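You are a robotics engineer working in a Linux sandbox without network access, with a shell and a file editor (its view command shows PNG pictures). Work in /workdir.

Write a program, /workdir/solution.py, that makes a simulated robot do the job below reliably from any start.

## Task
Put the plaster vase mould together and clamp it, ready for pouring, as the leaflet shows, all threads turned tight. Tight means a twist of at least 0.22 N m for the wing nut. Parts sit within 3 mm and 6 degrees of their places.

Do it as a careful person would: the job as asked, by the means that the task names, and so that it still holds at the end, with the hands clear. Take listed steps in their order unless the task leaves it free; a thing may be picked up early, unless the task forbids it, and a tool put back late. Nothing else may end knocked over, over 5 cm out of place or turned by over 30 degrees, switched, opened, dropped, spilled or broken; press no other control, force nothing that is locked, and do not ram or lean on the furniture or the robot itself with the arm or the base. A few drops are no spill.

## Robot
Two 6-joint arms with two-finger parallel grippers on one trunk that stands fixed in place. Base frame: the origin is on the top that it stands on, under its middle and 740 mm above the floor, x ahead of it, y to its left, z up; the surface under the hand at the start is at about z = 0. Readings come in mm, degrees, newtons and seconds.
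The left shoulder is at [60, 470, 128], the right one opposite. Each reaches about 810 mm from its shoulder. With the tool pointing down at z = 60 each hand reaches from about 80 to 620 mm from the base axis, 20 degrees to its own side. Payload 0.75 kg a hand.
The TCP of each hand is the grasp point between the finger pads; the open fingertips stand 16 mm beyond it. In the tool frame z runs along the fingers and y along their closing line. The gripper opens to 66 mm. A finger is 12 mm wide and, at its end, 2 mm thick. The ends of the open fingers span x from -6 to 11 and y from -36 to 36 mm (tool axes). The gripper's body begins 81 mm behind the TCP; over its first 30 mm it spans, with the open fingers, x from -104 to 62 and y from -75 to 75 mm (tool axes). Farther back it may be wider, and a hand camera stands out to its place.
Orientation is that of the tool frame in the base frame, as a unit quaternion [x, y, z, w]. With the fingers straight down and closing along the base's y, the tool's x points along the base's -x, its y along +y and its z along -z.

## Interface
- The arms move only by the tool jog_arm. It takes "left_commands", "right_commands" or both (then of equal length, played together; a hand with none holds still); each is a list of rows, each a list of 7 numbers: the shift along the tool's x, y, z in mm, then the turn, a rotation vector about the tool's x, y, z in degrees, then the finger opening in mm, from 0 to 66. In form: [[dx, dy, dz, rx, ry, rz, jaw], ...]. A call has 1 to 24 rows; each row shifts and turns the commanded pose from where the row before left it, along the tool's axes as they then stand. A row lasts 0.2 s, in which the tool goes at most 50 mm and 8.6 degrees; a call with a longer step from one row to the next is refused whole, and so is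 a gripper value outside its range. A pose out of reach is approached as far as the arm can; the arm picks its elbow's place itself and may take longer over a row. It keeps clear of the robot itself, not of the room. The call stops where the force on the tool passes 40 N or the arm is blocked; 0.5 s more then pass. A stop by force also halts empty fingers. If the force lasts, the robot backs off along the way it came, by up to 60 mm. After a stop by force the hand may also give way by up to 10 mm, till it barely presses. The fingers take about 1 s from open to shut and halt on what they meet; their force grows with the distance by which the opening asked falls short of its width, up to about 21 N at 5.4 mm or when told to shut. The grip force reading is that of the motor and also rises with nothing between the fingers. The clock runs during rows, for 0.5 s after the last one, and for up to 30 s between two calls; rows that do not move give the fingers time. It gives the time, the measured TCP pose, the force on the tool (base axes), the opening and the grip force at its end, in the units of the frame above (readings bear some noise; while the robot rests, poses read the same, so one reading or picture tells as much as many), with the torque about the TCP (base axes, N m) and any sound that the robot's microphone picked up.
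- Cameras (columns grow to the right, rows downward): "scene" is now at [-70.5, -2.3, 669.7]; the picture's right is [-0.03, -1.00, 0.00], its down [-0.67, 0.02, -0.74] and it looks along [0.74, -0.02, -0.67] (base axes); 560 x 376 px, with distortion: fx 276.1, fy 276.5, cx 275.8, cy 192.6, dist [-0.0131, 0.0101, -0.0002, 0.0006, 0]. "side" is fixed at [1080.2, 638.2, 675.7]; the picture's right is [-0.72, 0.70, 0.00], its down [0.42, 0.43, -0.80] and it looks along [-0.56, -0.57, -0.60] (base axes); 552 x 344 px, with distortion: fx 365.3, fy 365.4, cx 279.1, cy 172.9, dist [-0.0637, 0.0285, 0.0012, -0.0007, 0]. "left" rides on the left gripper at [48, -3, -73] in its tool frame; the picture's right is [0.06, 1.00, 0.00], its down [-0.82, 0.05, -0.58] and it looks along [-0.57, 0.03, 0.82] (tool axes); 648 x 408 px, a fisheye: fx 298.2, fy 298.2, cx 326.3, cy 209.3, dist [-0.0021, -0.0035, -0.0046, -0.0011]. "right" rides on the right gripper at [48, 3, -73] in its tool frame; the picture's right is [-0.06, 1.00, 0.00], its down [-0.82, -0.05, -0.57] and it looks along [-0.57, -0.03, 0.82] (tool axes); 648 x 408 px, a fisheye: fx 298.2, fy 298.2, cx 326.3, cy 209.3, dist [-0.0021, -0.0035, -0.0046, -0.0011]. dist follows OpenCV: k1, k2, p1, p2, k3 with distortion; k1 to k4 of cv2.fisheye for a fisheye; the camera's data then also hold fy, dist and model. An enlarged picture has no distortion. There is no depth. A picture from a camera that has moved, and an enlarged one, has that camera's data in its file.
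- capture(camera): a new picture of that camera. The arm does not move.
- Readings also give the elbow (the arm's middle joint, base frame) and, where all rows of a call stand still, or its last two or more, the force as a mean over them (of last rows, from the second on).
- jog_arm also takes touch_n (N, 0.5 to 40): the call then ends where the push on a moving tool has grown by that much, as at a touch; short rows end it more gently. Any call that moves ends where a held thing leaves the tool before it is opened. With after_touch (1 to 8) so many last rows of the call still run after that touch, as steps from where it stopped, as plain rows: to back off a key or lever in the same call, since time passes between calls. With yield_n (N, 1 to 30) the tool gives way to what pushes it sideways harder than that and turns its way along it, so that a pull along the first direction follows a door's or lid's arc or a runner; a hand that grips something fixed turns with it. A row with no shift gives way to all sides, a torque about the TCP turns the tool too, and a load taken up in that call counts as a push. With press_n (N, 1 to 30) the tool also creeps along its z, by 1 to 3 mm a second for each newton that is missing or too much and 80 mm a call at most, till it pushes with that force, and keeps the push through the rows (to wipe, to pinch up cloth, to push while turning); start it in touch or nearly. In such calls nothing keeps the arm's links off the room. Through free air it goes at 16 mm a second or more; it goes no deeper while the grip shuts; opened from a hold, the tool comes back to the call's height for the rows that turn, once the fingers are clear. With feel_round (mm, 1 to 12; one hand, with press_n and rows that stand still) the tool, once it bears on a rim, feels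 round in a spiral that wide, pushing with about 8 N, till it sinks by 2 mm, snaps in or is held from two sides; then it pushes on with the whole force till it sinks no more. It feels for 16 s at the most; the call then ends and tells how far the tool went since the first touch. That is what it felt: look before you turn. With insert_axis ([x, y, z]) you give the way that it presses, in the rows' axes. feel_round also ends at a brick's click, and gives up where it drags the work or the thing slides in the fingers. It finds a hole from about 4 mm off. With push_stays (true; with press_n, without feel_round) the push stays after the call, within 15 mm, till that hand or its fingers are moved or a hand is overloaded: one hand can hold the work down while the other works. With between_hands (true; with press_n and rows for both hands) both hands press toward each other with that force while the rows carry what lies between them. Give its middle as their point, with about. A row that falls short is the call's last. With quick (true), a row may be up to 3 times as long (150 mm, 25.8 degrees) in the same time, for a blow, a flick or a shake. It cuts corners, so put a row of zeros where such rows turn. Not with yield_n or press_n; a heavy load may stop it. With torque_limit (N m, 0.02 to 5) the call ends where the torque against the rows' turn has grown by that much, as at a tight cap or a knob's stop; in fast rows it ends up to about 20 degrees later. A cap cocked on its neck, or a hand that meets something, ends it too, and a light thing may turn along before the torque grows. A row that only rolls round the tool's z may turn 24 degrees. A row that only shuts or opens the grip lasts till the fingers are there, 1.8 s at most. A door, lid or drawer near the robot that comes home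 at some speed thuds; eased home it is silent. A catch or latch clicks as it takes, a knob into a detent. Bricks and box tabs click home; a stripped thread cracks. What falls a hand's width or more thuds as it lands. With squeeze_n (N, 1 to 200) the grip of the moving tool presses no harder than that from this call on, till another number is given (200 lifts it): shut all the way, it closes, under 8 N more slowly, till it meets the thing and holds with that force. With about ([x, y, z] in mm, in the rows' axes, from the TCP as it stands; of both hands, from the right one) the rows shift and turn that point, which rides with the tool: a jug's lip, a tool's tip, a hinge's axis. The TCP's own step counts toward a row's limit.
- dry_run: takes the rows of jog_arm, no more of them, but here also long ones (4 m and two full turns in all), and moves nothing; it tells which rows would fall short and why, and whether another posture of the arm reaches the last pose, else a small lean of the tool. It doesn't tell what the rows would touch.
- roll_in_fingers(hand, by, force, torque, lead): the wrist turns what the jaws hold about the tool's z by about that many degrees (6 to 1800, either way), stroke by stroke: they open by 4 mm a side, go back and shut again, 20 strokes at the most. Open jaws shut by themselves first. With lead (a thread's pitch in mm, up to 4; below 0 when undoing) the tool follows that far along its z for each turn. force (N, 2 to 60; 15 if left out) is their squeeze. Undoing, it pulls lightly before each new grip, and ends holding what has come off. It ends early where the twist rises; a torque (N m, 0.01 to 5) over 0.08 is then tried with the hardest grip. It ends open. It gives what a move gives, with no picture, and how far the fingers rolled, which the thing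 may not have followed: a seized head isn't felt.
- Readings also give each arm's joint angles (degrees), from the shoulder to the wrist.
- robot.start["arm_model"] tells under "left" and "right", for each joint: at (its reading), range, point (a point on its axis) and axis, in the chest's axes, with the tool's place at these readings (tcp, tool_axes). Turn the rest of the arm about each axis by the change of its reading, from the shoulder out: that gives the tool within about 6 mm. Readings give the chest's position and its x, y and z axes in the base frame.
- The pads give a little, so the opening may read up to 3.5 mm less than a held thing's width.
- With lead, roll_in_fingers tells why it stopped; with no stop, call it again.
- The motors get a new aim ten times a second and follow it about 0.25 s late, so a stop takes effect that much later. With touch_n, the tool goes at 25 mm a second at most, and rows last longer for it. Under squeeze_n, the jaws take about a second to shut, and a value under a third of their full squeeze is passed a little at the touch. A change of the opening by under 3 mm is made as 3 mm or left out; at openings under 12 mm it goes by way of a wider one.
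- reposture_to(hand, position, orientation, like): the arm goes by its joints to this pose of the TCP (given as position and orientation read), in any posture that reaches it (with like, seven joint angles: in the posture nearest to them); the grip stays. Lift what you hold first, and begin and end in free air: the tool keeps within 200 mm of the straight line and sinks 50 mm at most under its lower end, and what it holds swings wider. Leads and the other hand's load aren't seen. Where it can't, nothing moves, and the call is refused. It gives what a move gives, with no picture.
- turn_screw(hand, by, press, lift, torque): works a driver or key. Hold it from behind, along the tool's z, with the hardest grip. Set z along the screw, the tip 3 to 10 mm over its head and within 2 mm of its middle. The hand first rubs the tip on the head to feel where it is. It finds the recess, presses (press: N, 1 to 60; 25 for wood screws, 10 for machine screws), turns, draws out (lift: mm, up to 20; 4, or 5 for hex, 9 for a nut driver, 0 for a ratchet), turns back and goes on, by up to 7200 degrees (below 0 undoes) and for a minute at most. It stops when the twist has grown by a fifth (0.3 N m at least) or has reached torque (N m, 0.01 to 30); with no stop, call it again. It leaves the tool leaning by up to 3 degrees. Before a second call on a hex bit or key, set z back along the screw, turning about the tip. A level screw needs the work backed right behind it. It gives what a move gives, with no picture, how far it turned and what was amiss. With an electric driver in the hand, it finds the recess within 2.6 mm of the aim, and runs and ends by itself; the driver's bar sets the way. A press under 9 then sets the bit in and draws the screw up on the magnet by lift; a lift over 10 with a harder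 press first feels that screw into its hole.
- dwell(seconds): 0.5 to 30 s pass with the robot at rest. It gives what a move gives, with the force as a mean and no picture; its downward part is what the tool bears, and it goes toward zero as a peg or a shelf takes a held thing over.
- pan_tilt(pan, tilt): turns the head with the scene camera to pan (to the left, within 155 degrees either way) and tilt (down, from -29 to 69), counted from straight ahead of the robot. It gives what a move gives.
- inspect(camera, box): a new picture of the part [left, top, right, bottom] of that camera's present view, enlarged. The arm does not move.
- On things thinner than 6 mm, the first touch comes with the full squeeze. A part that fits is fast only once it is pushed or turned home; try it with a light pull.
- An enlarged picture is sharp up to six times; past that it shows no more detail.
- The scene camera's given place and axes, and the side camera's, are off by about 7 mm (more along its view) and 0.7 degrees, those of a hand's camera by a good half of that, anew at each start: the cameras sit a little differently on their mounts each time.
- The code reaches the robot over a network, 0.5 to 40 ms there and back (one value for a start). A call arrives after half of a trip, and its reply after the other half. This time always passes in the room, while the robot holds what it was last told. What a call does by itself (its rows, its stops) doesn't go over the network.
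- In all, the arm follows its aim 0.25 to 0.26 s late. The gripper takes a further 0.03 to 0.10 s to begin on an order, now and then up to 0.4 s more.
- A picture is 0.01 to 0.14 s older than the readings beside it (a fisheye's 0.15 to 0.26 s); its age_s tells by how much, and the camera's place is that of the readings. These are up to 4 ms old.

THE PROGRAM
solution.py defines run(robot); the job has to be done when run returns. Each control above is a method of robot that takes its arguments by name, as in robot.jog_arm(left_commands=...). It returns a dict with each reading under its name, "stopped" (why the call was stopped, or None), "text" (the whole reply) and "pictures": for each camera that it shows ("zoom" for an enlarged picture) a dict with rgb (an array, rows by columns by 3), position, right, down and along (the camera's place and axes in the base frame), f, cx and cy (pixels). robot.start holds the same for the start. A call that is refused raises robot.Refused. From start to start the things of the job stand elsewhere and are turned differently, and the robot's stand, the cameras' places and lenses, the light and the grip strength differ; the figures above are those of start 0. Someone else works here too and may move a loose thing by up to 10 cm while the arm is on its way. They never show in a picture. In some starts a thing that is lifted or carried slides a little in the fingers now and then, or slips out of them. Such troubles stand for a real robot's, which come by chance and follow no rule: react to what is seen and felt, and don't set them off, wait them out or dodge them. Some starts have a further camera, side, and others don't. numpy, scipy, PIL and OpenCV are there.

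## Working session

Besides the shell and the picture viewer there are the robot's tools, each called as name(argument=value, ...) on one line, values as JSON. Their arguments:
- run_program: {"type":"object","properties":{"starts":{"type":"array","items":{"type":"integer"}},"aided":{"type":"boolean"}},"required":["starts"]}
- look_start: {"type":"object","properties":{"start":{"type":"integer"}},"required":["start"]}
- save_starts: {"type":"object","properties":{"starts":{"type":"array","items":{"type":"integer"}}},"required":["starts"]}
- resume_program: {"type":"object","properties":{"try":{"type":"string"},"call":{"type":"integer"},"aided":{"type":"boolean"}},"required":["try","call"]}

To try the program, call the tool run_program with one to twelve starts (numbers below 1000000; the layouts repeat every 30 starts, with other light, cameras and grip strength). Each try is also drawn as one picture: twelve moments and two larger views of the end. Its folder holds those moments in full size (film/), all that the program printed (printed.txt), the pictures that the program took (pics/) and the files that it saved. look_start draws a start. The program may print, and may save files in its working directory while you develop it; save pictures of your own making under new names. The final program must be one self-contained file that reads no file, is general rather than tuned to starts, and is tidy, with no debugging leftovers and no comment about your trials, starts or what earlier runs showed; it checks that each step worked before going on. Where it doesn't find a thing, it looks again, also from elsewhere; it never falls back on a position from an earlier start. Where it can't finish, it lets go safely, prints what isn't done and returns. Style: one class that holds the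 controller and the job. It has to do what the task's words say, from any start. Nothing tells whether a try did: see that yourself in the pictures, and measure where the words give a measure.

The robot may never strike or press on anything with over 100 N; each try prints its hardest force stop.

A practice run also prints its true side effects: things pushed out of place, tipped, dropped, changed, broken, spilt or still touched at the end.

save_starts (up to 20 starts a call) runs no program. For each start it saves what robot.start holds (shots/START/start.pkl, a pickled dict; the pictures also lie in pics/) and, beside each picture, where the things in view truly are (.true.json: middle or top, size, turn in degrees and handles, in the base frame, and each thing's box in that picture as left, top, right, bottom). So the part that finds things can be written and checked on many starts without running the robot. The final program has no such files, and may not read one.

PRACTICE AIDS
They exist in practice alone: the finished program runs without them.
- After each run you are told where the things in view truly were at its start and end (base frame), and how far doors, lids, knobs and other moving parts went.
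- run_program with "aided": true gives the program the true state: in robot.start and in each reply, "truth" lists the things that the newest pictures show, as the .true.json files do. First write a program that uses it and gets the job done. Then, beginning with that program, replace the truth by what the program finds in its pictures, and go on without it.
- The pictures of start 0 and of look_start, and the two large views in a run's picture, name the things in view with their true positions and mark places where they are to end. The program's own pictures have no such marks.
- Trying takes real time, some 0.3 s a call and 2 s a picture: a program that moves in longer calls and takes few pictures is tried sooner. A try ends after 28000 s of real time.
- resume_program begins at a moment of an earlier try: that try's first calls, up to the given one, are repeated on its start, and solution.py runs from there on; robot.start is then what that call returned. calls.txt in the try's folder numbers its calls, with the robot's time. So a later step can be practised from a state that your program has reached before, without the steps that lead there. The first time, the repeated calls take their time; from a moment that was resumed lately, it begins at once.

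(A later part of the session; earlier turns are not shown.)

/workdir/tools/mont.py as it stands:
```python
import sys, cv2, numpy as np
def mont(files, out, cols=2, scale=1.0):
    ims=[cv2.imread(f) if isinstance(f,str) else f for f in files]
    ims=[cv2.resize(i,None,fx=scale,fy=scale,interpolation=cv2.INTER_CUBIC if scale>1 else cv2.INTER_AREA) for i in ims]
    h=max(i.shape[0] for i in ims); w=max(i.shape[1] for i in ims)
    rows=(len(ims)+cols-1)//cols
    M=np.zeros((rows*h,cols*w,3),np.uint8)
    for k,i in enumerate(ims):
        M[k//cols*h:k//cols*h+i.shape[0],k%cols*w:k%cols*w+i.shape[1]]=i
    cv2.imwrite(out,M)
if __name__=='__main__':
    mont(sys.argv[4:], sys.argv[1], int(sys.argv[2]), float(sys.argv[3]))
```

run_program(starts=[0])

```text
start 0: the program ran to its end; ended at 70 s after 93 calls; force stops 0; side effects: none; picture: runs/005_start0/film.png
truly, at the start (base frame, mm): mould base middle [413.0, -26.0, 81.0], turned -169.0 degrees; plaster mould side middle [348.0, -193.0, 50.0], turned -71.0 degrees; plaster mould side middle [460.0, -187.0, 50.0], turned 72.0 degrees; plaster mould side middle [609.0, -62.0, 50.0], turned -32.0 degrees; plaster mould side middle [342.0, -330.0, 50.0], turned -138.0 degrees; mould hoop middle [585.0, 166.0, 20.0], turned 107.0 degrees; plaster mould collar middle [606.0, 372.0, 21.0], turned 30.0 degrees; wooden yoke middle [331.0, 257.0, 29.0], turned 91.0 degrees; slip funnel middle [416.0, 286.0, 39.0], turned 37.0 degrees; wing nut middle [611.0, 8.0, 21.0], turned -176.0 degrees; wing nut middle [473.0, 158.0, 21.0], turned -59.0 degrees; vase mould leaflet middle [166.0, -44.0, 133.0], turned 87.0 degrees; mould ware board middle [460.0, -11.0, 16.0], turned 91.0 degrees
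truly, at the end (base frame, mm): mould base middle [413.0, -26.0, 81.0], turned -169.0 degrees; plaster mould side middle [348.0, -193.0, 50.0], turned -71.0 degrees; plaster mould side middle [460.0, -187.0, 50.0], turned 72.0 degrees; plaster mould side middle [609.0, -62.0, 50.0], turned -32.0 degrees; plaster mould side middle [342.0, -330.0, 50.0], turned -138.0 degrees; mould hoop middle [585.0, 166.0, 20.0], turned 107.0 degrees; plaster mould collar middle [606.0, 372.0, 21.0], turned 30.0 degrees; wooden yoke middle [331.0, 257.0, 29.0], turned 91.0 degrees; slip funnel middle [416.0, 286.0, 39.0], turned 37.0 degrees; wing nut middle [611.0, 8.0, 21.0], turned -176.0 degrees; wing nut middle [473.0, 158.0, 21.0], turned -59.0 degrees
, 0.08] 66.0 None []
ax5 1 49.1 [341.9, -89.9, 226.4] [-1.72  1.26 -1.49] [3.7, 5.3, 1.3] [-0.07, 0.12, 0.04] 66.0 None []
ax5 1 49.8 [341.9, -89.9, 226.5] [-1.72  1.15 -2.41] [-1.1, -1.6, -2.7] [0.06, -0.08, 0.06] 66.0 None []
ax5 1 50.5 [342.2, -89.5, 226.6] [-1.61  1.03 -3.44] [0.4, -2.1, -4.0] [0.08, -0.04, 0.09] 66.0 None []
ax5 -1 51.2 [342.4, -89.2, 226.4] [-1.49  1.03 -2.98] [4.1, 4.9, 0.7] [0.07, -0.05, -0.1] 66.0 None []
ax5 -1 51.9 [341.7, -89.8, 226.6] [-1.72  1.15 -2.18] [-0.8, -1.0, -2.9] [0.07, -0.07, -0.05] 66.0 None []
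ax5 -1 52.8 [341.7, -89.4, 226.7] [-1.49  1.15 -1.03] [3.3, 3.8, 0.7] [0.0, 0.12, -0.08] 66.0 None []
ax5 -1 53.5 [341.6, -90.8, 227.2] [-1.83  1.15  0.  ] [-4.5, -6.1, -5.6] [0.11, -0.08, -0.11] 66.0 None []
[-30, 0, 0] 54.4 [397.9, -92.3, 229.6] [-1.26  0.92  0.11] [-10.4, -11.0, -6.4] [0.02, -0.02, -0.06] 66.0 None []
dwell 55.9 [398.7, -91.7, 230.5] [-1.03  0.8   0.23] [-11.0, -11.1, -6.3] [0.06, -0.11, -0.06] 66.0 None []
[30, 0, 0] 56.8 [341.1, -87.9, 226.7] [-1.49  1.03  0.8 ] [9.1, 10.7, 5.1] [-0.07, -0.01, 0.1] 66.0 None []
dwell 58.3 [340.3, -88.9, 225.8] [-1.6   1.03  0.57] [8.3, 12.1, 4.7] [-0.07, 0.05, 0.08] 66.0 None []
[0, -30, 0] 59.2 [343.2, -146.9, 228.9] [-1.37  1.03  0.23] [7.9, 9.0, 3.8] [-0.06, 0.04, -0.09] 66.0 None []
dwell 60.7 [342.3, -148.3, 228.1] [-1.37  1.03  0.34] [7.4, 10.1, 4.8] [-0.09, 0.01, -0.09] 66.0 None []
[0, 30, 0] 61.6 [339.3, -95.3, 229.3] [-1.15  0.69  0.69] [-6.9, -9.9, -6.0] [-0.02, -0.06, 0.08] 66.0 None []
dwell 63.1 [339.9, -94.2, 229.6] [-1.03  0.69  0.57] [-5.6, -8.1, -3.7] [0.07, -0.05, 0.07] 66.0 None []
[0, 0, -30] 64.0 [342.5, -90.7, 292.0] [-1.26  0.8   0.69] [-6.5, -11.3, -7.9] [-0.05, 0.02, 0.02] 66.0 None []
dwell 65.5 [342.4, -90.7, 294.9] [-1.03  0.57  0.69] [-7.8, -10.9, -7.7] [0.07, -0.06, 0.05] 66.0 None []
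[0, 0, 30] 66.4 [343.7, -89.1, 227.0] [-1.6   1.15  0.57] [9.7, 12.0, 5.0] [-0.03, 0.01, 0.13] 66.0 None []
dwell 67.9 [343.4, -89.5, 226.2] [-1.6   1.15  0.57] [8.8, 11.7, 4.5] [-0.09, -0.01, 0.06] 66.0 None []
{'stopped': None, 'text': 'right hand would fall short: row 1 (row 1: the arm is stretched; short by 326.0 mm and 0.0 degrees; no clear posture reaches the last pose from here)', 'right hand would fall short': 'row 1 (row 1: the arm is stretched; short by 326.0 mm and 0.0 degrees; no clear posture reaches the last pose from here)', 'pictures': {}}
away 70.0 [341.8, -407.8, 313.9] [-0.46  1.72  0.23] [0.6, 0.5, -4.3] [-0.01, -0.06, -0.12] 66.0 None []
```

View /workdir/view/side0.png

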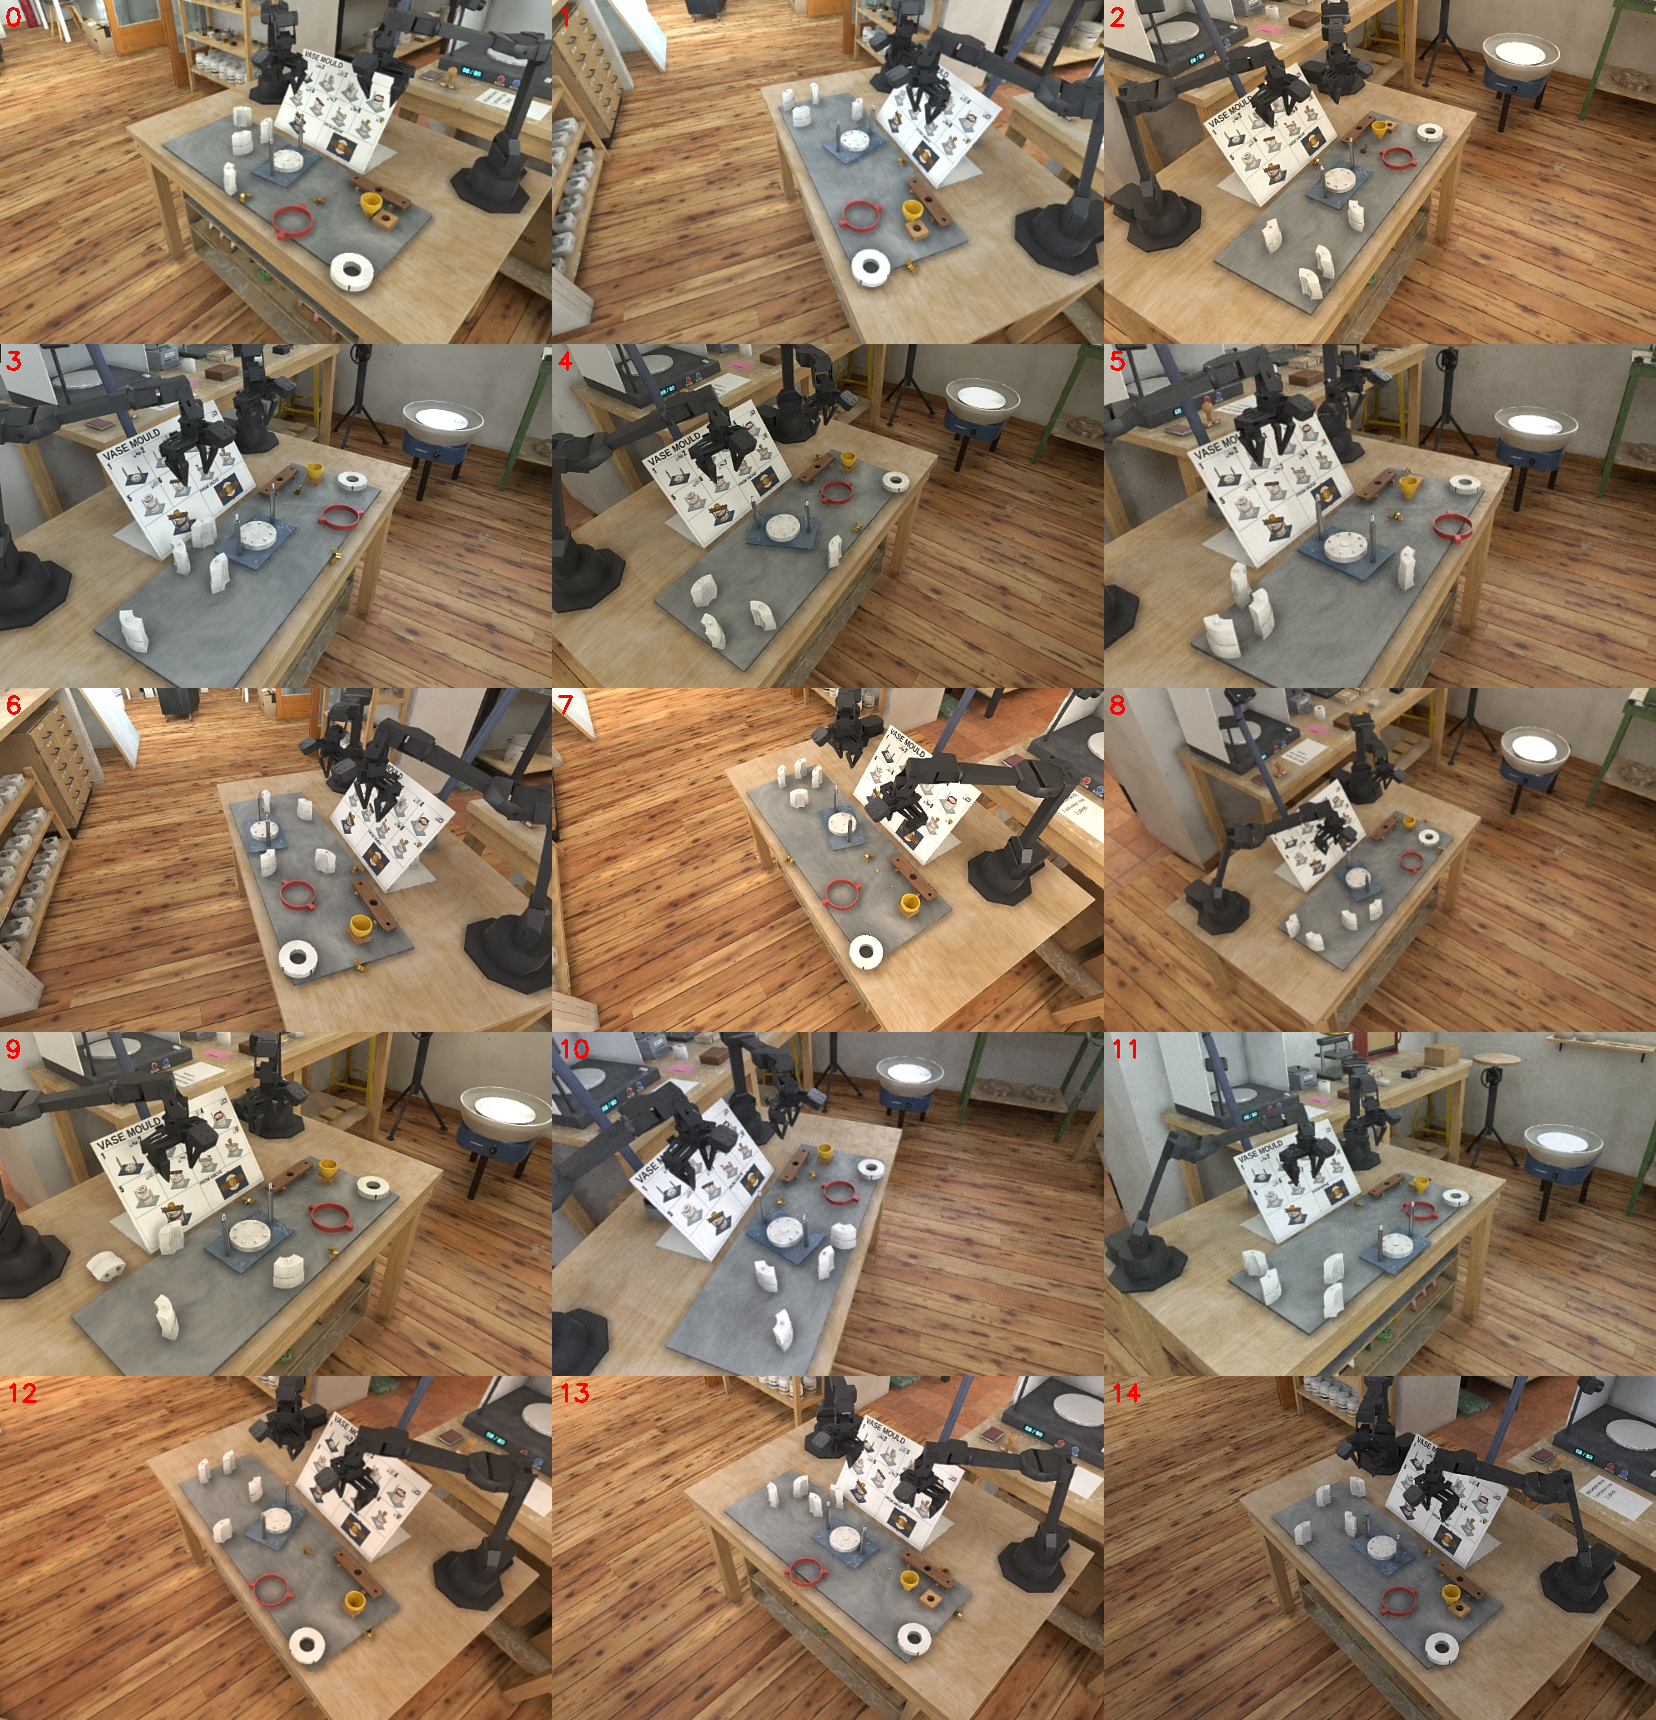

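```bash
cd /workdir; head -75 runs/005_start0/printed.txt | cut -c1-330; f=runs/005_start0; python3 tools/mont.py view/a.png 2 1.3 $f/z_leaf.png $f/z_leaf1.png $f/z_leaf2.png $f/z_leaf3.png
```

```text
start 0.0 [340.1, -89.7, 231.5] [-1.15  0.69  0.46] [0.5, -0.5, 0.8] [0.02, 0.01, 0.01] 66.0 None ['scene', 'right', 'left', 'side']
zero 0.7 [340.6, -89.9, 231.5] [-1.15  0.57  0.46] [-0.5, -1.4, -0.8] [0.1, 0.0, 0.01] 66.0 None []
zero 1.4 [340.6, -89.9, 231.5] [-1.15  0.57  0.46] [-0.8, -1.5, 0.1] [0.05, 0.0, 0.02] 66.0 None []
zero 2.1 [340.6, -89.8, 231.5] [-1.15  0.57  0.46] [-0.8, -1.4, -1.6] [0.05, 0.0, 0.02] 66.0 None []
clock: 2.1
left_position: [298.3, 191.1, 278.6]
left_orientation: [0.002, 1.0, 0.006, -0.005]
left_wrist_force: [2.0, -1.5, 0.9]
left_mean force: [1.76, -1.74, 1.61]
left_moment: [0.0, 0.13, -0.03]
left_opening: 66.0
left_grasp_force: 0.1
left_joint angles: [49.5, 3.0, 0.0, 76.7, 0.0, 101.3, 49.2]
left_elbow: [108.9, 413.1, 425.2]
right_position: [340.6, -89.8, 231.5]
right_orientation: [-0.004, 1.0, -0.01, -0.005]
right_wrist_force: [-0.8, -1.4, -1.6]
right_mean force: [-0.97, -1.44, -0.4]
right_moment: [0.05, 0.0, 0.02]
right_opening: 66.0
right_grasp_force: 0.0
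right_joint angles: [53.6, 25.4, 0.0, 53.5, -0.2, 102.4, 53.1]
right_elbow: [167.9, -323.0, 373.1]
right joints allow a turn about the tool's z of: [120.0, -220.0]
chest position: [-0.1, -0.1, 128.0]
chest axes: [[1.0, 0.0, 0.0], [0.0, 1.0, 0.0], [0.0, 0.0, 1.0]]
head pan, tilt: [-1.5, 42.1]
['stopped', 'text', 'clock', 'left_position', 'left_orientation', 'left_wrist_force', 'left_mean force', 'left_moment', 'left_opening', 'left_grasp_force', 'left_joint angles', 'left_elbow', 'right_position', 'right_orientation', 'right_wrist_force', 'right_mean force', 'right_moment', 'right_opening', 'right_grasp_force', 'righ
ax0 1 2.8 [340.7, -89.8, 231.2] [-1.15  0.57  0.46] [6.2, 7.5, 4.8] [-0.05, 0.1, 0.05] 66.0 None []
ax0 1 3.5 [340.3, -89.6, 230.1] [-1.15  0.57  0.46] [6.5, 8.1, 4.4] [-0.02, 0.1, 0.1] 66.0 None []
ax0 1 4.2 [338.9, -89.1, 228.3] [-1.38  0.8   0.46] [8.0, 9.6, 4.2] [-0.03, 0.11, 0.09] 66.0 None []
ax0 1 4.9 [337.6, -88.2, 228.0] [-1.38  0.8   0.46] [8.0, 9.6, 5.5] [-0.06, 0.1, 0.12] 66.0 None []
ax0 1 5.6 [337.0, -88.7, 226.6] [-1.6   0.92  0.46] [9.6, 11.6, 5.8] [-0.04, 0.07, 0.07] 66.0 None []
ax0 1 6.3 [336.6, -89.4, 226.5] [-1.6   0.92  0.46] [9.2, 12.0, 4.6] [-0.05, 0.09, 0.09] 66.0 None []
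ax0 1 7.0 [336.5, -89.4, 226.1] [-1.6   0.92  0.46] [10.1, 10.9, 5.2] [-0.01, 0.09, 0.07] 66.0 None []
ax0 1 7.8 [335.1, -88.5, 225.9] [-1.6   0.92  0.57] [8.8, 9.0, 5.0] [-0.01, 0.11, 0.09] 66.0 None []
ax0 -1 8.6 [334.9, -88.7, 225.6] [-1.72  0.92  0.57] [3.8, 3.7, 0.8] [0.12, -0.01, 0.08] 66.0 None []
ax0 -1 9.2 [334.8, -89.0, 225.7] [-1.72  1.03  0.57] [1.8, 2.0, -0.7] [0.1, 0.0, 0.09] 66.0 None []
ax0 -1 10.1 [334.5, -89.2, 225.9] [-1.72  1.03  0.57] [-0.3, -0.4, -3.4] [0.03, -0.1, -0.01] 66.0 None []
ax0 -1 10.8 [334.4, -89.2, 226.1] [-1.6   1.15  0.46] [-2.8, -4.0, -4.5] [0.05, -0.13, -0.02] 66.0 None []
ax0 -1 11.5 [335.7, -90.1, 226.3] [-1.6   1.15  0.46] [-4.0, -3.5, -4.6] [-0.02, -0.04, -0.11] 66.0 None []
ax0 -1 12.2 [336.6, -89.9, 229.7] [-1.26  0.92  0.46] [-6.4, -6.5, -5.5] [0.04, -0.11, -0.05] 66.0 None []
ax0 -1 12.9 [337.5, -89.9, 231.1] [-1.15  0.8   0.46] [-7.4, -8.6, -6.1] [0.04, -0.13, -0.1] 66.0 None []
ax0 -1 13.6 [338.1, -89.5, 232.2] [-1.03  0.69  0.46] [-8.6, -9.3, -5.8] [0.01, -0.13, -0.08] 66.0 None []
ax1 1 14.3 [338.3, -89.4, 232.3] [-1.03  0.69  0.46] [-8.9, -9.4, -5.5] [0.03, -0.12, -0.09] 66.0 None []
ax1 1 15.0 [338.9, -88.8, 232.3] [-1.03  0.69  0.46] [-8.3, -10.5, -5.9] [0.04, -0.07, -0.02] 66.0 None []
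ax1 1 15.7 [339.2, -88.4, 232.3] [-1.03  0.69  0.46] [-7.7, -11.0, -5.7] [0.07, -0.08, 0.02] 66.0 None []
ax1 1 16.4 [339.3, -88.3, 232.3] [-1.03  0.69  0.46] [-6.3, -10.1, -4.7] [0.03, -0.04, 0.01] 66.0 None []
ax1 1 17.1 [340.1, -87.2, 232.5] [-1.03  0.69  0.46] [-7.2, -10.9, -7.2] [0.0, -0.13, 0.02] 66.0 None []
ax1 1 17.8 [341.2, -85.6, 233.2] [-0.92  0.69  0.46] [-8.0, -10.7, -5.6] [0.07, -0.12, 0.0] 66.0 None []
ax1 1 18.5 [341.2, -85.5, 232.9] [-1.03  0.69  0.46] [-6.1, -8.4, -4.7] [-0.13, 0.0, 0.09] 66.0 None []
ax1 1 19.2 [341.7, -84.7, 232.0] [-1.03  0.69  0.46] [-7.9, -10.8, -5.5] [-0.03, -0.07, 0.05] 66.0 None []
ax1 -1 19.9 [341.6, -83.8, 232.2] [-0.92  0.57  0.46] [0.5, -0.5, 1.8] [-0.13, 0.04, 0.01] 66.0 None []
ax1 -1 20.6 [341.6, -83.8, 232.2] [-0.8   0.57  0.46] [4.4, 6.2, 3.4] [-0.09, -0.03, -0.03] 66.0 None []
ax1 -1 21.3 [341.6, -83.8, 232.1] [-0.92  0.57  0.46] [3.0, 6.2, 2.5] [-0.05, -0.02, -0.03] 66.0 None []
ax1 -1 22.0 [341.2, -84.7, 228.5] [-1.15  0.92  0.46] [7.2, 11.0, 4.5] [-0.08, -0.02, -0.02] 66.0 None []
ax1 -1 22.7 [340.9, -85.0, 226.5] [-1.37  1.15  0.46] [9.0, 12.1, 5.3] [-0.09, 0.02, -0.04] 66.0 None []
ax1 -1 23.4 [340.9, -85.0, 226.6] [-1.37  1.15  0.46] [8.7, 13.0, 4.3] [-0.14, 0.01, -0.06] 66.0 None []
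ax1 -1 24.1 [340.8, -86.2, 226.0] [-1.37  1.15  0.46] [8.0, 13.5, 4.3] [-0.1, -0.01, -0.12] 66.0 None []
ax1 -1 24.8 [340.8, -86.3, 226.0] [-1.37  1.15  0.46] [8.4, 12.8, 5.1] [-0.05, -0.01, -0.08] 66.0 None []
ax2 1 25.5 [340.6, -87.3, 225.2] [-1.49  1.03  0.34] [8.9, 12.6, 5.2] [-0.11, 0.0, -0.1] 66.0 None []
ax2 1 26.2 [340.6, -87.2, 223.6] [-1.37  1.15  0.46] [8.4, 13.6, 5.0] [-0.06, 0.03, -0.07] 66.0 None []
ax2 1 26.9 [340.7, -87.3, 222.8] [-1.37  1.15  0.46] [9.8, 13.1, 5.4] [-0.1, 0.02, -0.09] 66.0 None []
ax2 1 27.6 [340.6, -87.3, 222.1] [-1.37  1.15  0.46] [8.7, 13.1, 4.7] [-0.1, -0.01, -0.09] 66.0 None []
ax2 1 28.3 [340.4, -87.6, 221.5] [-1.37  1.15  0.46] [5.6, 9.8, 2.6] [-0.04, 0.0, -0.03] 66.0 None []
ax2 1 29.0 [340.8, -87.4, 220.8] [-1.26  1.03  0.46] [6.5, 11.1, 4.4] [-0.1, 0.01, -0.1] 66.0 None []
ax2 1 29.7 [340.8, -87.5, 220.8] [-1.26  1.03  0.46] [8.4, 11.1, 4.6] [-0.07, 0.01, -0.06] 66.0 None []
ax2 1 30.4 [340.6, -87.4, 219.0] [-1.37  1.03  0.46] [8.5, 11.7, 4.1] [-0.09, 0.05, -0.06] 66.0 None []
ax2 -1 31.1 [340.6, -87.5, 218.5] [-1.37  1.15  0.46] [7.1, 9.3, 4.2] [-0.01, -0.07, -0.03] 66.0 None []
ax2 -1 31.8 [340.3, -87.9, 218.6] [-1.49  1.15  0.46] [4.8, 6.3, 0.5] [0.06, -0.09, -0.02] 66.0 None []
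ax2 -1 32.5 [340.0, -88.3, 218.8] [-1.6   1.15  0.46] [5.4, 7.8, 1.0] [0.07, -0.09, -0.06] 66.0 None []
ax2 -1 33.2 [339.4, -89.0, 219.2] [-1.83  1.37  0.46] [2.0, 2.3, -2.1] [0.06, -0.08, -0.1] 66.0 None []
ax2 -1 33.9 [339.4, -89.0, 219.4] [-1.83  1.26  0.46] [1.5, 1.4, -3.1] [0.05, -0.1, -0.05] 66.0 None []
ax2 -1 34.6 [339.4, -89.2, 223.1] [-1.6   1.15  0.46] [-2.7, -2.4, -4.4] [0.07, -0.11, -0.06] 66.0 None []
ax2 -1 35.3 [339.6, -89.2, 226.0] [-1.49  1.15  0.46] [-4.4, -4.7, -4.9] [0.04, -0.1, -0.05] 66.0 None []
```

View /workdir/view/a.png

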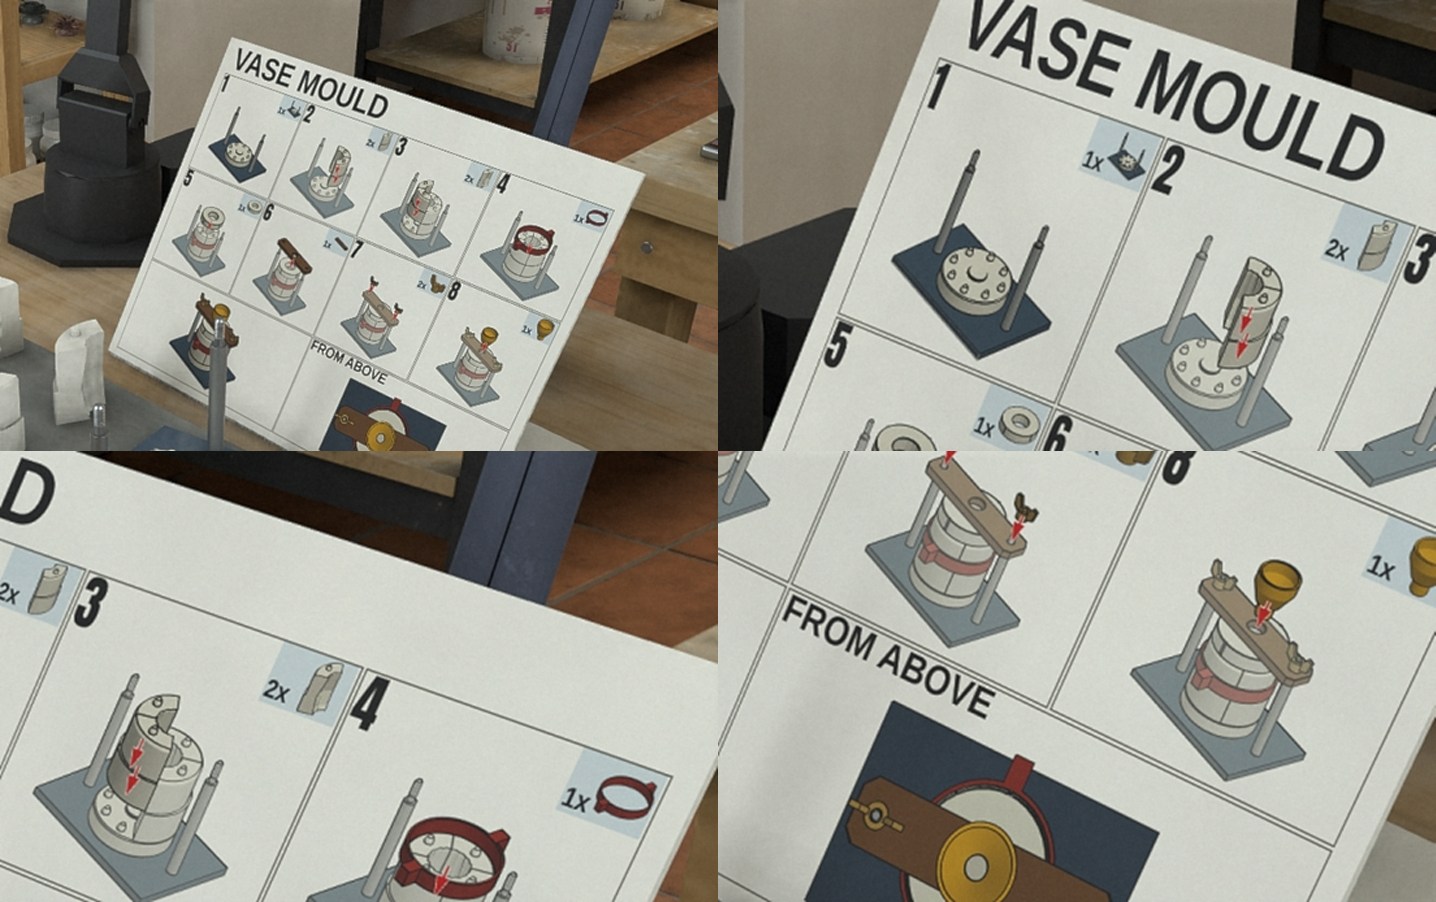

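```bash
cd /workdir; mkdir -p dev; cat > dev/kin.py <<'E'
import numpy as np, cv2, pickle
from scipy.spatial.transform import Rotation as Rot
np.set_printoptions(precision=2, suppress=True, linewidth=200)
def rx(a):
    c, s = np.cos(a), np.sin(a); return np.array([[1,0,0],[0,c,-s],[0,s,c]])
def ry(a):
    c, s = np.cos(a), np.sin(a); return np.array([[c,0,s],[0,1,0],[-s,0,c]])
def rz(a):
    c, s = np.cos(a), np.sin(a); return np.array([[c,-s,0],[s,c,0],[0,0,1]])
def pose(R=None, p=(0,0,0)):
    T=np.eye(4); T[:3,3]=p
    if R is not None: T[:3,:3]=R
    return T
def inv(T):
    return pose(T[:3,:3].T, -T[:3,:3].T@T[:3,3])
DOWN=np.diag([-1.,1,-1])
SIGN={'left':np.array([-1,1,1,-1,1,-1.]),'right':np.ones(6)}
SH={'left':np.array([59.9,469.9,128.]),'right':np.array([59.9,-470.1,128.])}
UP=np.array([59.55,0,300.]); FORE=300.; HAND=199.7
def fk(h,q,full=False):
    "q: six joint angles, rad, right-arm sign convention"
    R1=rz(q[0]); R2=R1@ry(q[1]); e=SH[h]+R2@UP
    R3=R2@ry(q[2]-np.pi/2); w=e+R3[:,0]*FORE
    R4=R3@rx(q[3]); R5=R4@ry(q[4]); R6=R5@rx(q[5])
    T=pose(R6@ry(np.pi/2), w+R6[:,0]*HAND)
    if full: return T,[SH[h],SH[h],e,w,w,w],[R1[:,2],R1[:,1],R1[:,1],R3[:,0],R4[:,1],R5[:,0]]
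    return T
def ik(h,T,near=None):
    w=T[:3,3]-T[:3,2]*HAND-SH[h]
    q0=np.arctan2(w[1],w[0]); r=np.hypot(w[0],w[1]); d=np.linalg.norm(w); L=np.linalg.norm(UP)
    if d>L+FORE-1e-3 or d<60: return None
    a=np.arccos((L*L+d*d-FORE**2)/(2*L*d)); b=np.arccos((L*L+FORE**2-d*d)/(2*L*FORE))
    off=np.arctan2(UP[0],UP[2])
    q1=np.arctan2(r,w[2])-a-off; q2=np.pi-b+off
    M=(rz(q0)@ry(q1+q2-np.pi/2)).T@T[:3,:3]@ry(-np.pi/2)
    q4=np.arccos(np.clip(M[0,0],-1,1)); q3=np.arctan2(M[1,0],-M[2,0]); q5=np.arctan2(M[0,1],M[0,2])
    q=np.array([q0,q1,q2,q3,q4,q5])
    if near is not None: q[5]+=2*np.pi*np.round((near[5]-q[5])/(2*np.pi))
    return q
def readq(r,h):
    return np.radians(np.delete(np.array(r[h+'_joint angles']),2))*SIGN[h]
def readT(r,h):
    return pose(Rot.from_quat(r[h+'_orientation']).as_matrix(), r[h+'_position'])
def rows_between(A,B,jaw,step=25,turn=6,n=None):
    rv=Rot.from_matrix(A[:3,:3].T@B[:3,:3]).as_rotvec()
    n=n or max(1,int(np.ceil(max(np.linalg.norm(B[:3,3]-A[:3,3])/step,np.degrees(np.linalg.norm(rv))/turn))))
    rows=[];P=A
    for i in range(1,n+1):
        Q=pose(A[:3,:3]@Rot.from_rotvec(rv*i/n).as_matrix(),A[:3,3]+(B[:3,3]-A[:3,3])*i/n)
        D=inv(P)@Q; rows.append([*map(float,D[:3,3]),*map(float,Rot.from_matrix(D[:3,:3]).as_rotvec(degrees=True)),jaw]); P=Q
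    return rows
E
python3 - <<'E'
import sys; sys.path.insert(0,'/workdir/dev')
from kin import *
for s in (0,1,2,21,22,23,26):
    st=pickle.load(open(f'/workdir/shots/{s}/start.pkl','rb'))
    for h in ('left','right'):
        q=np.radians(np.delete(st['arm_model'][h]['at'],2))*SIGN[h]
        T=fk(h,q); M=readT(st,h)
        print(s,h,T[:3,3]-M[:3,3],Rot.from_matrix(T[:3,:3].T@M[:3,:3]).as_rotvec(degrees=True), np.degrees(ik(h,M)-q), np.degrees(q), st[h+'_orientation'])
        p=st['pictures'][h]; C=pose(np.c_[p['right'],p['down'],p['along']],p['position']); X=inv(T)@C
        if s<3: print('    ',X[:3,3],Rot.from_matrix(X[:3,:3]).as_rotvec(degrees=True))
E
```

```text
0 left [-0.23  0.05 -0.22] [-0.05 -0.04  0.05] [-0.01  0.06 -0.11  0.07  0.07  0.05] [-49.51   2.98  76.72   0.01 101.43 -49.21] [0.003, 1.0, 0.008, -0.006]
     [ 47.18  -2.29 -72.97] [-28.13 -26.59  83.58]
0 right [-0.12 -0.14  0.02] [ 0.08 -0.09  0.04] [ 0.05  0.06 -0.09 -0.12  0.04  0.06] [ 53.63  25.4   53.51  -0.01 102.41  53.13] [-0.004, 1.0, -0.01, -0.006]
     [ 47.56   2.89 -73.31] [-26.91 -28.72  90.26]
1 left [-0.19  0.03  0.03] [ 0.01 -0.02  0.08] [ 0.01  0.01 -0.02  0.01 -0.02  0.09] [-51.91  18.21  59.51  -0.   103.61 -51.53] [0.004, 1.0, 0.009, -0.007]
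     [ 47.84  -2.71 -73.15] [-28.17 -26.4   83.62]
1 right [-0.12  0.04  0.02] [ 0.1  -0.02  0.02] [ 0.01  0.07 -0.1  -0.06  0.11  0.01] [ 60.77  18.79  57.63   0.1  104.84  60.32] [-0.004, 1.0, -0.01, -0.006]
     [ 47.75   3.31 -73.27] [-26.94 -28.5   90.27]
2 left [-0.03  0.05  0.22] [ 0.04 -0.02 -0.  ] [ 0.   -0.04  0.1  -0.01 -0.11 -0.  ] [-53.49  25.23  53.92  -0.09 102.11 -53.16] [0.003, 1.0, 0.008, -0.007]
     [ 49.48  -3.55 -71.65] [-28.14 -26.46  83.53]
2 right [-0.17  0.07  0.14] [ 0.01 -0.02  0.08] [-0.01  0.    0.02 -0.02 -0.03  0.06] [ 50.18   8.01  70.04   0.05 103.17  49.77] [-0.003, 1.0, -0.008, -0.007]
     [ 47.56   3.02 -73.24] [-26.95 -28.57  90.2 ]
21 left [-0.09 -0.19  0.05] [ 0.03 -0.04 -0.07] [ 0.02 -0.06  0.09  0.02 -0.09 -0.05] [-51.11  12.65  72.7   -0.06  95.92 -50.7 ] [0.003, 1.0, 0.008, -0.007]
21 right [-0.04 -0.06 -0.  ] [-0.   -0.14  0.05] [-0.04 -0.07  0.09  0.09 -0.12  0.01] [-40.78   1.74  88.82  -0.14  91.01 -40.6 ] [0.002, 1.0, 0.008, -0.01]
22 left [-0.5   0.02  0.02] [-0.05 -0.08 -0.02] [ 0.01  0.06 -0.06  0.1  -0.01  0.01] [-48.89  -3.07  77.74  -0.1  106.56 -48.78] [0.001, 1.0, 0.008, -0.007]
22 right [0.2  0.07 0.05] [ 0.06 -0.09  0.13] [-0.02 -0.1   0.13 -0.02 -0.13  0.12] [-26.83   1.73  88.86  -0.09  91.   -26.62] [0.003, 1.0, 0.005, -0.012]
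23 left [-0.19 -0.1   0.08] [ 0.04 -0.04  0.06] [ 0.03 -0.01  0.03 -0.01 -0.07  0.09] [-25.55   5.12  82.77   0.09  93.34 -25.26] [0.003, 1.0, 0.005, -0.009]
23 right [-0.13  0.11 -0.01] [-0.05 -0.1   0.12] [ 0.01 -0.29  0.56 -0.08 -0.35  0.1 ] [ 63.87  42.98  22.76   0.14 115.53  63.35] [-0.004, 1.0, -0.009, -0.005]
26 left [-0.08  0.25  0.01] [-0.04 -0.01 -0.08] [-0.03  0.1  -0.15  0.03  0.08 -0.09] [-52.96  24.44  49.8   -0.05 107.04 -52.44] [0.004, 1.0, 0.009, -0.007]
26 right [ 0.    0.05 -0.19] [-0.07  0.01  0.1 ] [-0.04 -0.02 -0.01  0.06  0.01  0.06] [25.81  5.2  82.68  0.02 93.37 25.6 ] [-0.001, 1.0, -0.004, -0.01]
```

```bash
cd /workdir; cat > dev/ex.py <<'E'
class Ex:
    def __init__(s,robot):
        s.r=robot; s.last=robot.start; s.log=[]; s.pics=[]
        s.cmd={h:pose(DOWN,robot.start[h+'_position']) for h in ('left','right')}
        s.jaw={'left':66,'right':66}
    def go(s,h,T,step=25,turn=6,**kw):
        rows=rows_between(s.cmd[h],T,s.jaw[h],step,turn)
        for i in range(0,len(rows),24):
            s.last=s.r.jog_arm(**{h+'_commands':rows[i:i+24]},**kw)
            if s.last['stopped']: print('STOP',s.last['stopped'])
        s.cmd[h]=T.copy()
        s.log.append((h,T.copy(),{k:v for k,v in s.last.items() if k not in('pictures','text')}))
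        return s.last
    def snap(s,h,tag,box=None):
        r=s.r.inspect(camera=h,box=[int(b) for b in box]) if box is not None else s.r.capture(camera=h)
        p=list(r['pictures'].values())[0]
        s.pics.append(dict(tag=tag,cam=h,box=box,pic=p,read={k:v for k,v in s.last.items() if k not in('pictures','text')}))
        return p
    def save(s):
        pickle.dump(dict(log=s.log,pics=s.pics,start=s.r.start),open('data.pkl','wb'))
def tool(h,p,roll=0,tilt=0):
    yaw=np.arctan2(p[1]-SH[h][1],p[0]-SH[h][0])
    return pose(rz(yaw)@ry(-np.radians(tilt))@DOWN@rz(np.radians(roll)),p)
def projf(p,X):
    d=np.array([p['right'],p['down'],p['along']])@(np.array(X)-p['position']); r=np.hypot(d[0],d[1]); th=np.arctan2(r,d[2])
    return np.array([p['cx'],p['cy']])+p['f']*th*d[:2]/r
E
cat dev/kin.py dev/ex.py > solution.py; cat >> solution.py <<'E'
def run(robot):
    e=Ex(robot); rng=np.random.default_rng(0)
    e.go('left',tool('left',[380,330,240]))
    def views(h,name,X,zt,half,rolls,tilt=0,back=0):
        for ro in rolls:
            T=tool(h,[X[0],X[1],zt],ro,tilt); T[:3,3]+=T[:3,0]*back*np.array([1,1,0])
            q=ik(h,T)
            if q is None: print('no ik',name,ro); continue
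            e.go(h,T); robot.dwell(seconds=0.5); e.last=robot.dwell(seconds=0.5)
            p=e.snap(h,f'{name}_{ro}'); c=projf(p,X); w=half*298/np.linalg.norm(np.array(X)-p['position'])+12
            e.snap(h,f'{name}_{ro}_z',[max(0,c[0]-w*1.5),max(0,c[1]-w),min(648,c[0]+w*1.5),min(408,c[1]+w)])
    views('right','side',[342,-330,60],130,45,[0,60,120,-60,-120,-170],back=10)
    e.go('right',tool('right',[342,-330,220]))
    views('right','base',[380,-60,40],200,75,[0,60,-60,-120],tilt=15,back=10)
    # friction probing
    T0=tool('right',[400,-250,200]); e.go('right',T0)
    for i in range(60):
        T=T0.copy(); sc=[3,8,25][i%3]
        T[:3,3]+=rng.normal(size=3)*sc; T[:3,:3]=T[:3,:3]@Rot.from_rotvec(rng.normal(size=3)*sc*0.004).as_matrix()
        e.go('right',T)
    e.go('right',tool('right',[380,-400,240]))
    views('left','nut',[473,158,21],60,28,[0,70,140,-70,-140],back=10)
    e.go('left',tool('left',[473,158,140]))
    views('left','hoop',[520,200,20],120,90,[0,-90],tilt=10,back=10)
    views('left','collar',[590,372,20],100,60,[0,90,-90],tilt=10,back=10)
    views('left','funnel',[416,310,40],110,50,[0,90,-90],back=10)
    views('left','yoke',[341,257,30],130,90,[0,-90],back=10)
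    e.save()
E
```

```text
(no output)
```

run_program(starts=[0])

```text
start 0: the program crashed; ended at 164 s after 158 calls; force stops 0; side effects: none; picture: runs/006_start0/film.png
truly, at the start (base frame, mm): mould base middle [413.0, -26.0, 81.0], turned -169.0 degrees; plaster mould side middle [348.0, -193.0, 50.0], turned -71.0 degrees; plaster mould side middle [460.0, -187.0, 50.0], turned 72.0 degrees; plaster mould side middle [609.0, -62.0, 50.0], turned -32.0 degrees; plaster mould side middle [342.0, -330.0, 50.0], turned -138.0 degrees; mould hoop middle [585.0, 166.0, 20.0], turned 107.0 degrees; plaster mould collar middle [606.0, 372.0, 21.0], turned 30.0 degrees; wooden yoke middle [331.0, 257.0, 29.0], turned 91.0 degrees; slip funnel middle [416.0, 286.0, 39.0], turned 37.0 degrees; wing nut middle [611.0, 8.0, 21.0], turned -176.0 degrees; wing nut middle [473.0, 158.0, 21.0], turned -59.0 degrees; vase mould leaflet middle [166.0, -44.0, 133.0], turned 87.0 degrees; mould ware board middle [460.0, -11.0, 16.0], turned 91.0 degrees
truly, at the end (base frame, mm): mould base middle [413.0, -26.0, 81.0], turned -169.0 degrees; plaster mould side middle [348.0, -193.0, 50.0], turned -71.0 degrees; plaster mould side middle [460.0, -187.0, 50.0], turned 72.0 degrees; plaster mould side middle [609.0, -62.0, 50.0], turned -32.0 degrees; plaster mould side middle [342.0, -330.0, 50.0], turned -138.0 degrees; mould hoop middle [585.0, 166.0, 20.0], turned 107.0 degrees; plaster mould collar middle [606.0, 372.0, 21.0], turned 30.0 degrees; wooden yoke middle [331.0, 257.0, 29.0], turned 91.0 degrees; slip funnel middle [416.0, 286.0, 39.0], turned 37.0 degrees; wing nut middle [609.0, 8.0, 20.0], turned -176.0 degrees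; wing nut middle [475.0, 252.0, 20.0], turned -35.0 degrees; mould ware board middle [460.0, -11.0, 16.0], turned 91.0 degrees; vase mould leaflet middle [166.0, -44.0, 133.0], turned 87.0 degrees; kiln ware board middle [395.0, -30.0, -288.0], turned 90.0 degrees
Traceback (most recent call last):
  File "solution.py", line 102, in run
    views('left','collar',[590,372,20],100,60,[0,90,-90],tilt=10,back=10)
    ~~~~~^^^^^^^^^^^^^^^^^^^^^^^^^^^^^^^^^^^^^^^^^^^^^^^^^^^^^^^^^^^^^^^^
  File "solution.py", line 88, in views
    e.snap(h,f'{name}_{ro}_z',[max(0,c[0]-w*1.5),max(0,c[1]-w),min(648,c[0]+w*1.5),min(408,c[1]+w)])
    ~~~~~~^^^^^^^^^^^^^^^^^^^^^^^^^^^^^^^^^^^^^^^^^^^^^^^^^^^^^^^^^^^^^^^^^^^^^^^^^^^^^^^^^^^^^^^^^^
  File "solution.py", line 66, in snap
    r=s.r.inspect(camera=h,box=[int(b) for b in box]) if box is not None else s.r.capture(camera=h)
      ~~~~~~~~~~~^^^^^^^^^^^^^^^^^^^^^^^^^^^^^^^^^^^^
Refused: -172 is not a number from 0 to 408
```

run_program(starts=[0])

```text
start 0: the program ran to its end; ended at 218 s after 198 calls; force stops 0; side effects: none; picture: runs/007_start0/film.png
truly, at the start (base frame, mm): mould base middle [413.0, -26.0, 81.0], turned -169.0 degrees; plaster mould side middle [348.0, -193.0, 50.0], turned -71.0 degrees; plaster mould side middle [460.0, -187.0, 50.0], turned 72.0 degrees; plaster mould side middle [609.0, -62.0, 50.0], turned -32.0 degrees; plaster mould side middle [342.0, -330.0, 50.0], turned -138.0 degrees; mould hoop middle [585.0, 166.0, 20.0], turned 107.0 degrees; plaster mould collar middle [606.0, 372.0, 21.0], turned 30.0 degrees; wooden yoke middle [331.0, 257.0, 29.0], turned 91.0 degrees; slip funnel middle [416.0, 286.0, 39.0], turned 37.0 degrees; wing nut middle [611.0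, 8.0, 21.0], turned -176.0 degrees; wing nut middle [473.0, 158.0, 21.0], turned -59.0 degrees; vase mould leaflet middle [166.0, -44.0, 133.0], turned 87.0 degrees; mould ware board middle [460.0, -11.0, 16.0], turned 91.0 degrees
truly, at the end (base frame, mm): mould base middle [413.0, -26.0, 81.0], turned -169.0 degrees; plaster mould side middle [348.0, -193.0, 50.0], turned -71.0 degrees; plaster mould side middle [460.0, -187.0, 50.0], turned 72.0 degrees; plaster mould side middle [609.0, -62.0, 50.0], turned -32.0 degrees; plaster mould side middle [342.0, -330.0, 50.0], turned -138.0 degrees; mould hoop middle [585.0, 166.0, 20.0], turned 107.0 degrees; plaster mould collar middle [606.0, 372.0, 21.0], turned 30.0 degrees; wooden yoke middle [331.0, 257.0, 29.0], turned 91.0 degrees; slip funnel middle [416.0, 286.0, 39.0], turned 37.0 degrees; wing nut middle [609.0, 8.0, 20.0], turned -176.0 degrees; wing nut middle [514.0, 84.0, 20.0], turned -46.0 degrees; mould ware board middle [460.0, -11.0, 16.0], turned 91.0 degrees; vase mould leaflet middle [166.0, -44.0, 133.0], turned 87.0 degrees
```

```bash
cd /workdir; ls runs; python3 - <<'E'
import sys,glob; sys.path.insert(0,'/workdir/dev'); sys.path.insert(0,'tools')
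from kin import *; from mont import mont
d=pickle.load(open(sorted(glob.glob('runs/*/data.pkl'))[-1],'rb'))
P=d['pics']
print([p['tag'] for p in P]); print({k:v for k,v in P[1]['pic'].items() if k!='rgb'},{k:v for k,v in P[0]['pic'].items() if k!='rgb'},P[1]['box'])
for n in ('side','base','nut'):
    mont([p['pic']['rgb'][...,::-1] for p in P if p['tag'].startswith(n) and p['tag'].endswith('z')]+[p['pic']['rgb'][...,::-1] for p in P if p['tag'].startswith(n)][:1],f'view/{n}.png',3 if n!='base' else 2,1 if n!='base' else 1.2)
mont([p['pic']['rgb'][...,::-1] for p in P if p['tag'][:4] in('hoop','coll','funn','yoke') and p['tag'].endswith('z')],f'view/rest.png',3,0.9)
E
```

```text
002_start1
004_start0
005_start0
006_start0
007_start0
['side_0', 'side_0_z', 'side_60', 'side_60_z', 'side_120', 'side_120_z', 'side_-60', 'side_-60_z', 'side_-120', 'side_-120_z', 'side_-170', 'side_-170_z', 'base_0', 'base_0_z', 'base_60', 'base_60_z', 'base_-60', 'base_-60_z', 'base_-120', 'base_-120_z', 'nut_0', 'nut_0_z', 'nut_60', 'nut_60_z', 'nut_120', 'nut_120_z', 'nut_-60', 'nut_-60_z', 'nut_-120', 'nut_-120_z', 'hoop_0', 'hoop_0_z', 'hoop_-90', 'hoop_-90_z', 'collar_0', 'collar_0_z', 'collar_60', 'collar_60_z', 'collar_-60', 'collar_-60_z', 'funnel_0', 'funnel_0_z', 'funnel_90', 'funnel_90_z', 'funnel_-90', 'funnel_-90_z', 'yoke_0', 'yoke_0_z', 'yoke_-90', 'yoke_-90_z']
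{'position': array([ 291.7, -352.8,  211. ]), 'right': array([-0.39,  0.92, -0.  ]), 'down': array([0.76, 0.33, 0.56]), 'along': array([ 0.51,  0.22, -0.83]), 'f': 545.7, 'cx': 319.2, 'cy': 491.1, 'age_s': 0.18} {'position': array([ 291.7, -352.8,  211. ]), 'right': array([-0.39,  0.92, -0.  ]), 'down': array([0.76, 0.33, 0.56]), 'along': array([ 0.51,  0.22, -0.83]), 'f': 298.2, 'cx': 326.3, 'cy': 209.3, 'fy': 298.2, 'dist': array([-0., -0., -0., -0.]), 'model': 'fisheye', 'age_s': 0.193} [np.float64(185.6253992108726), np.float64(42.04816719403358), np.float64(471.8395956793204), np.float64(232.85763150633215)]
```

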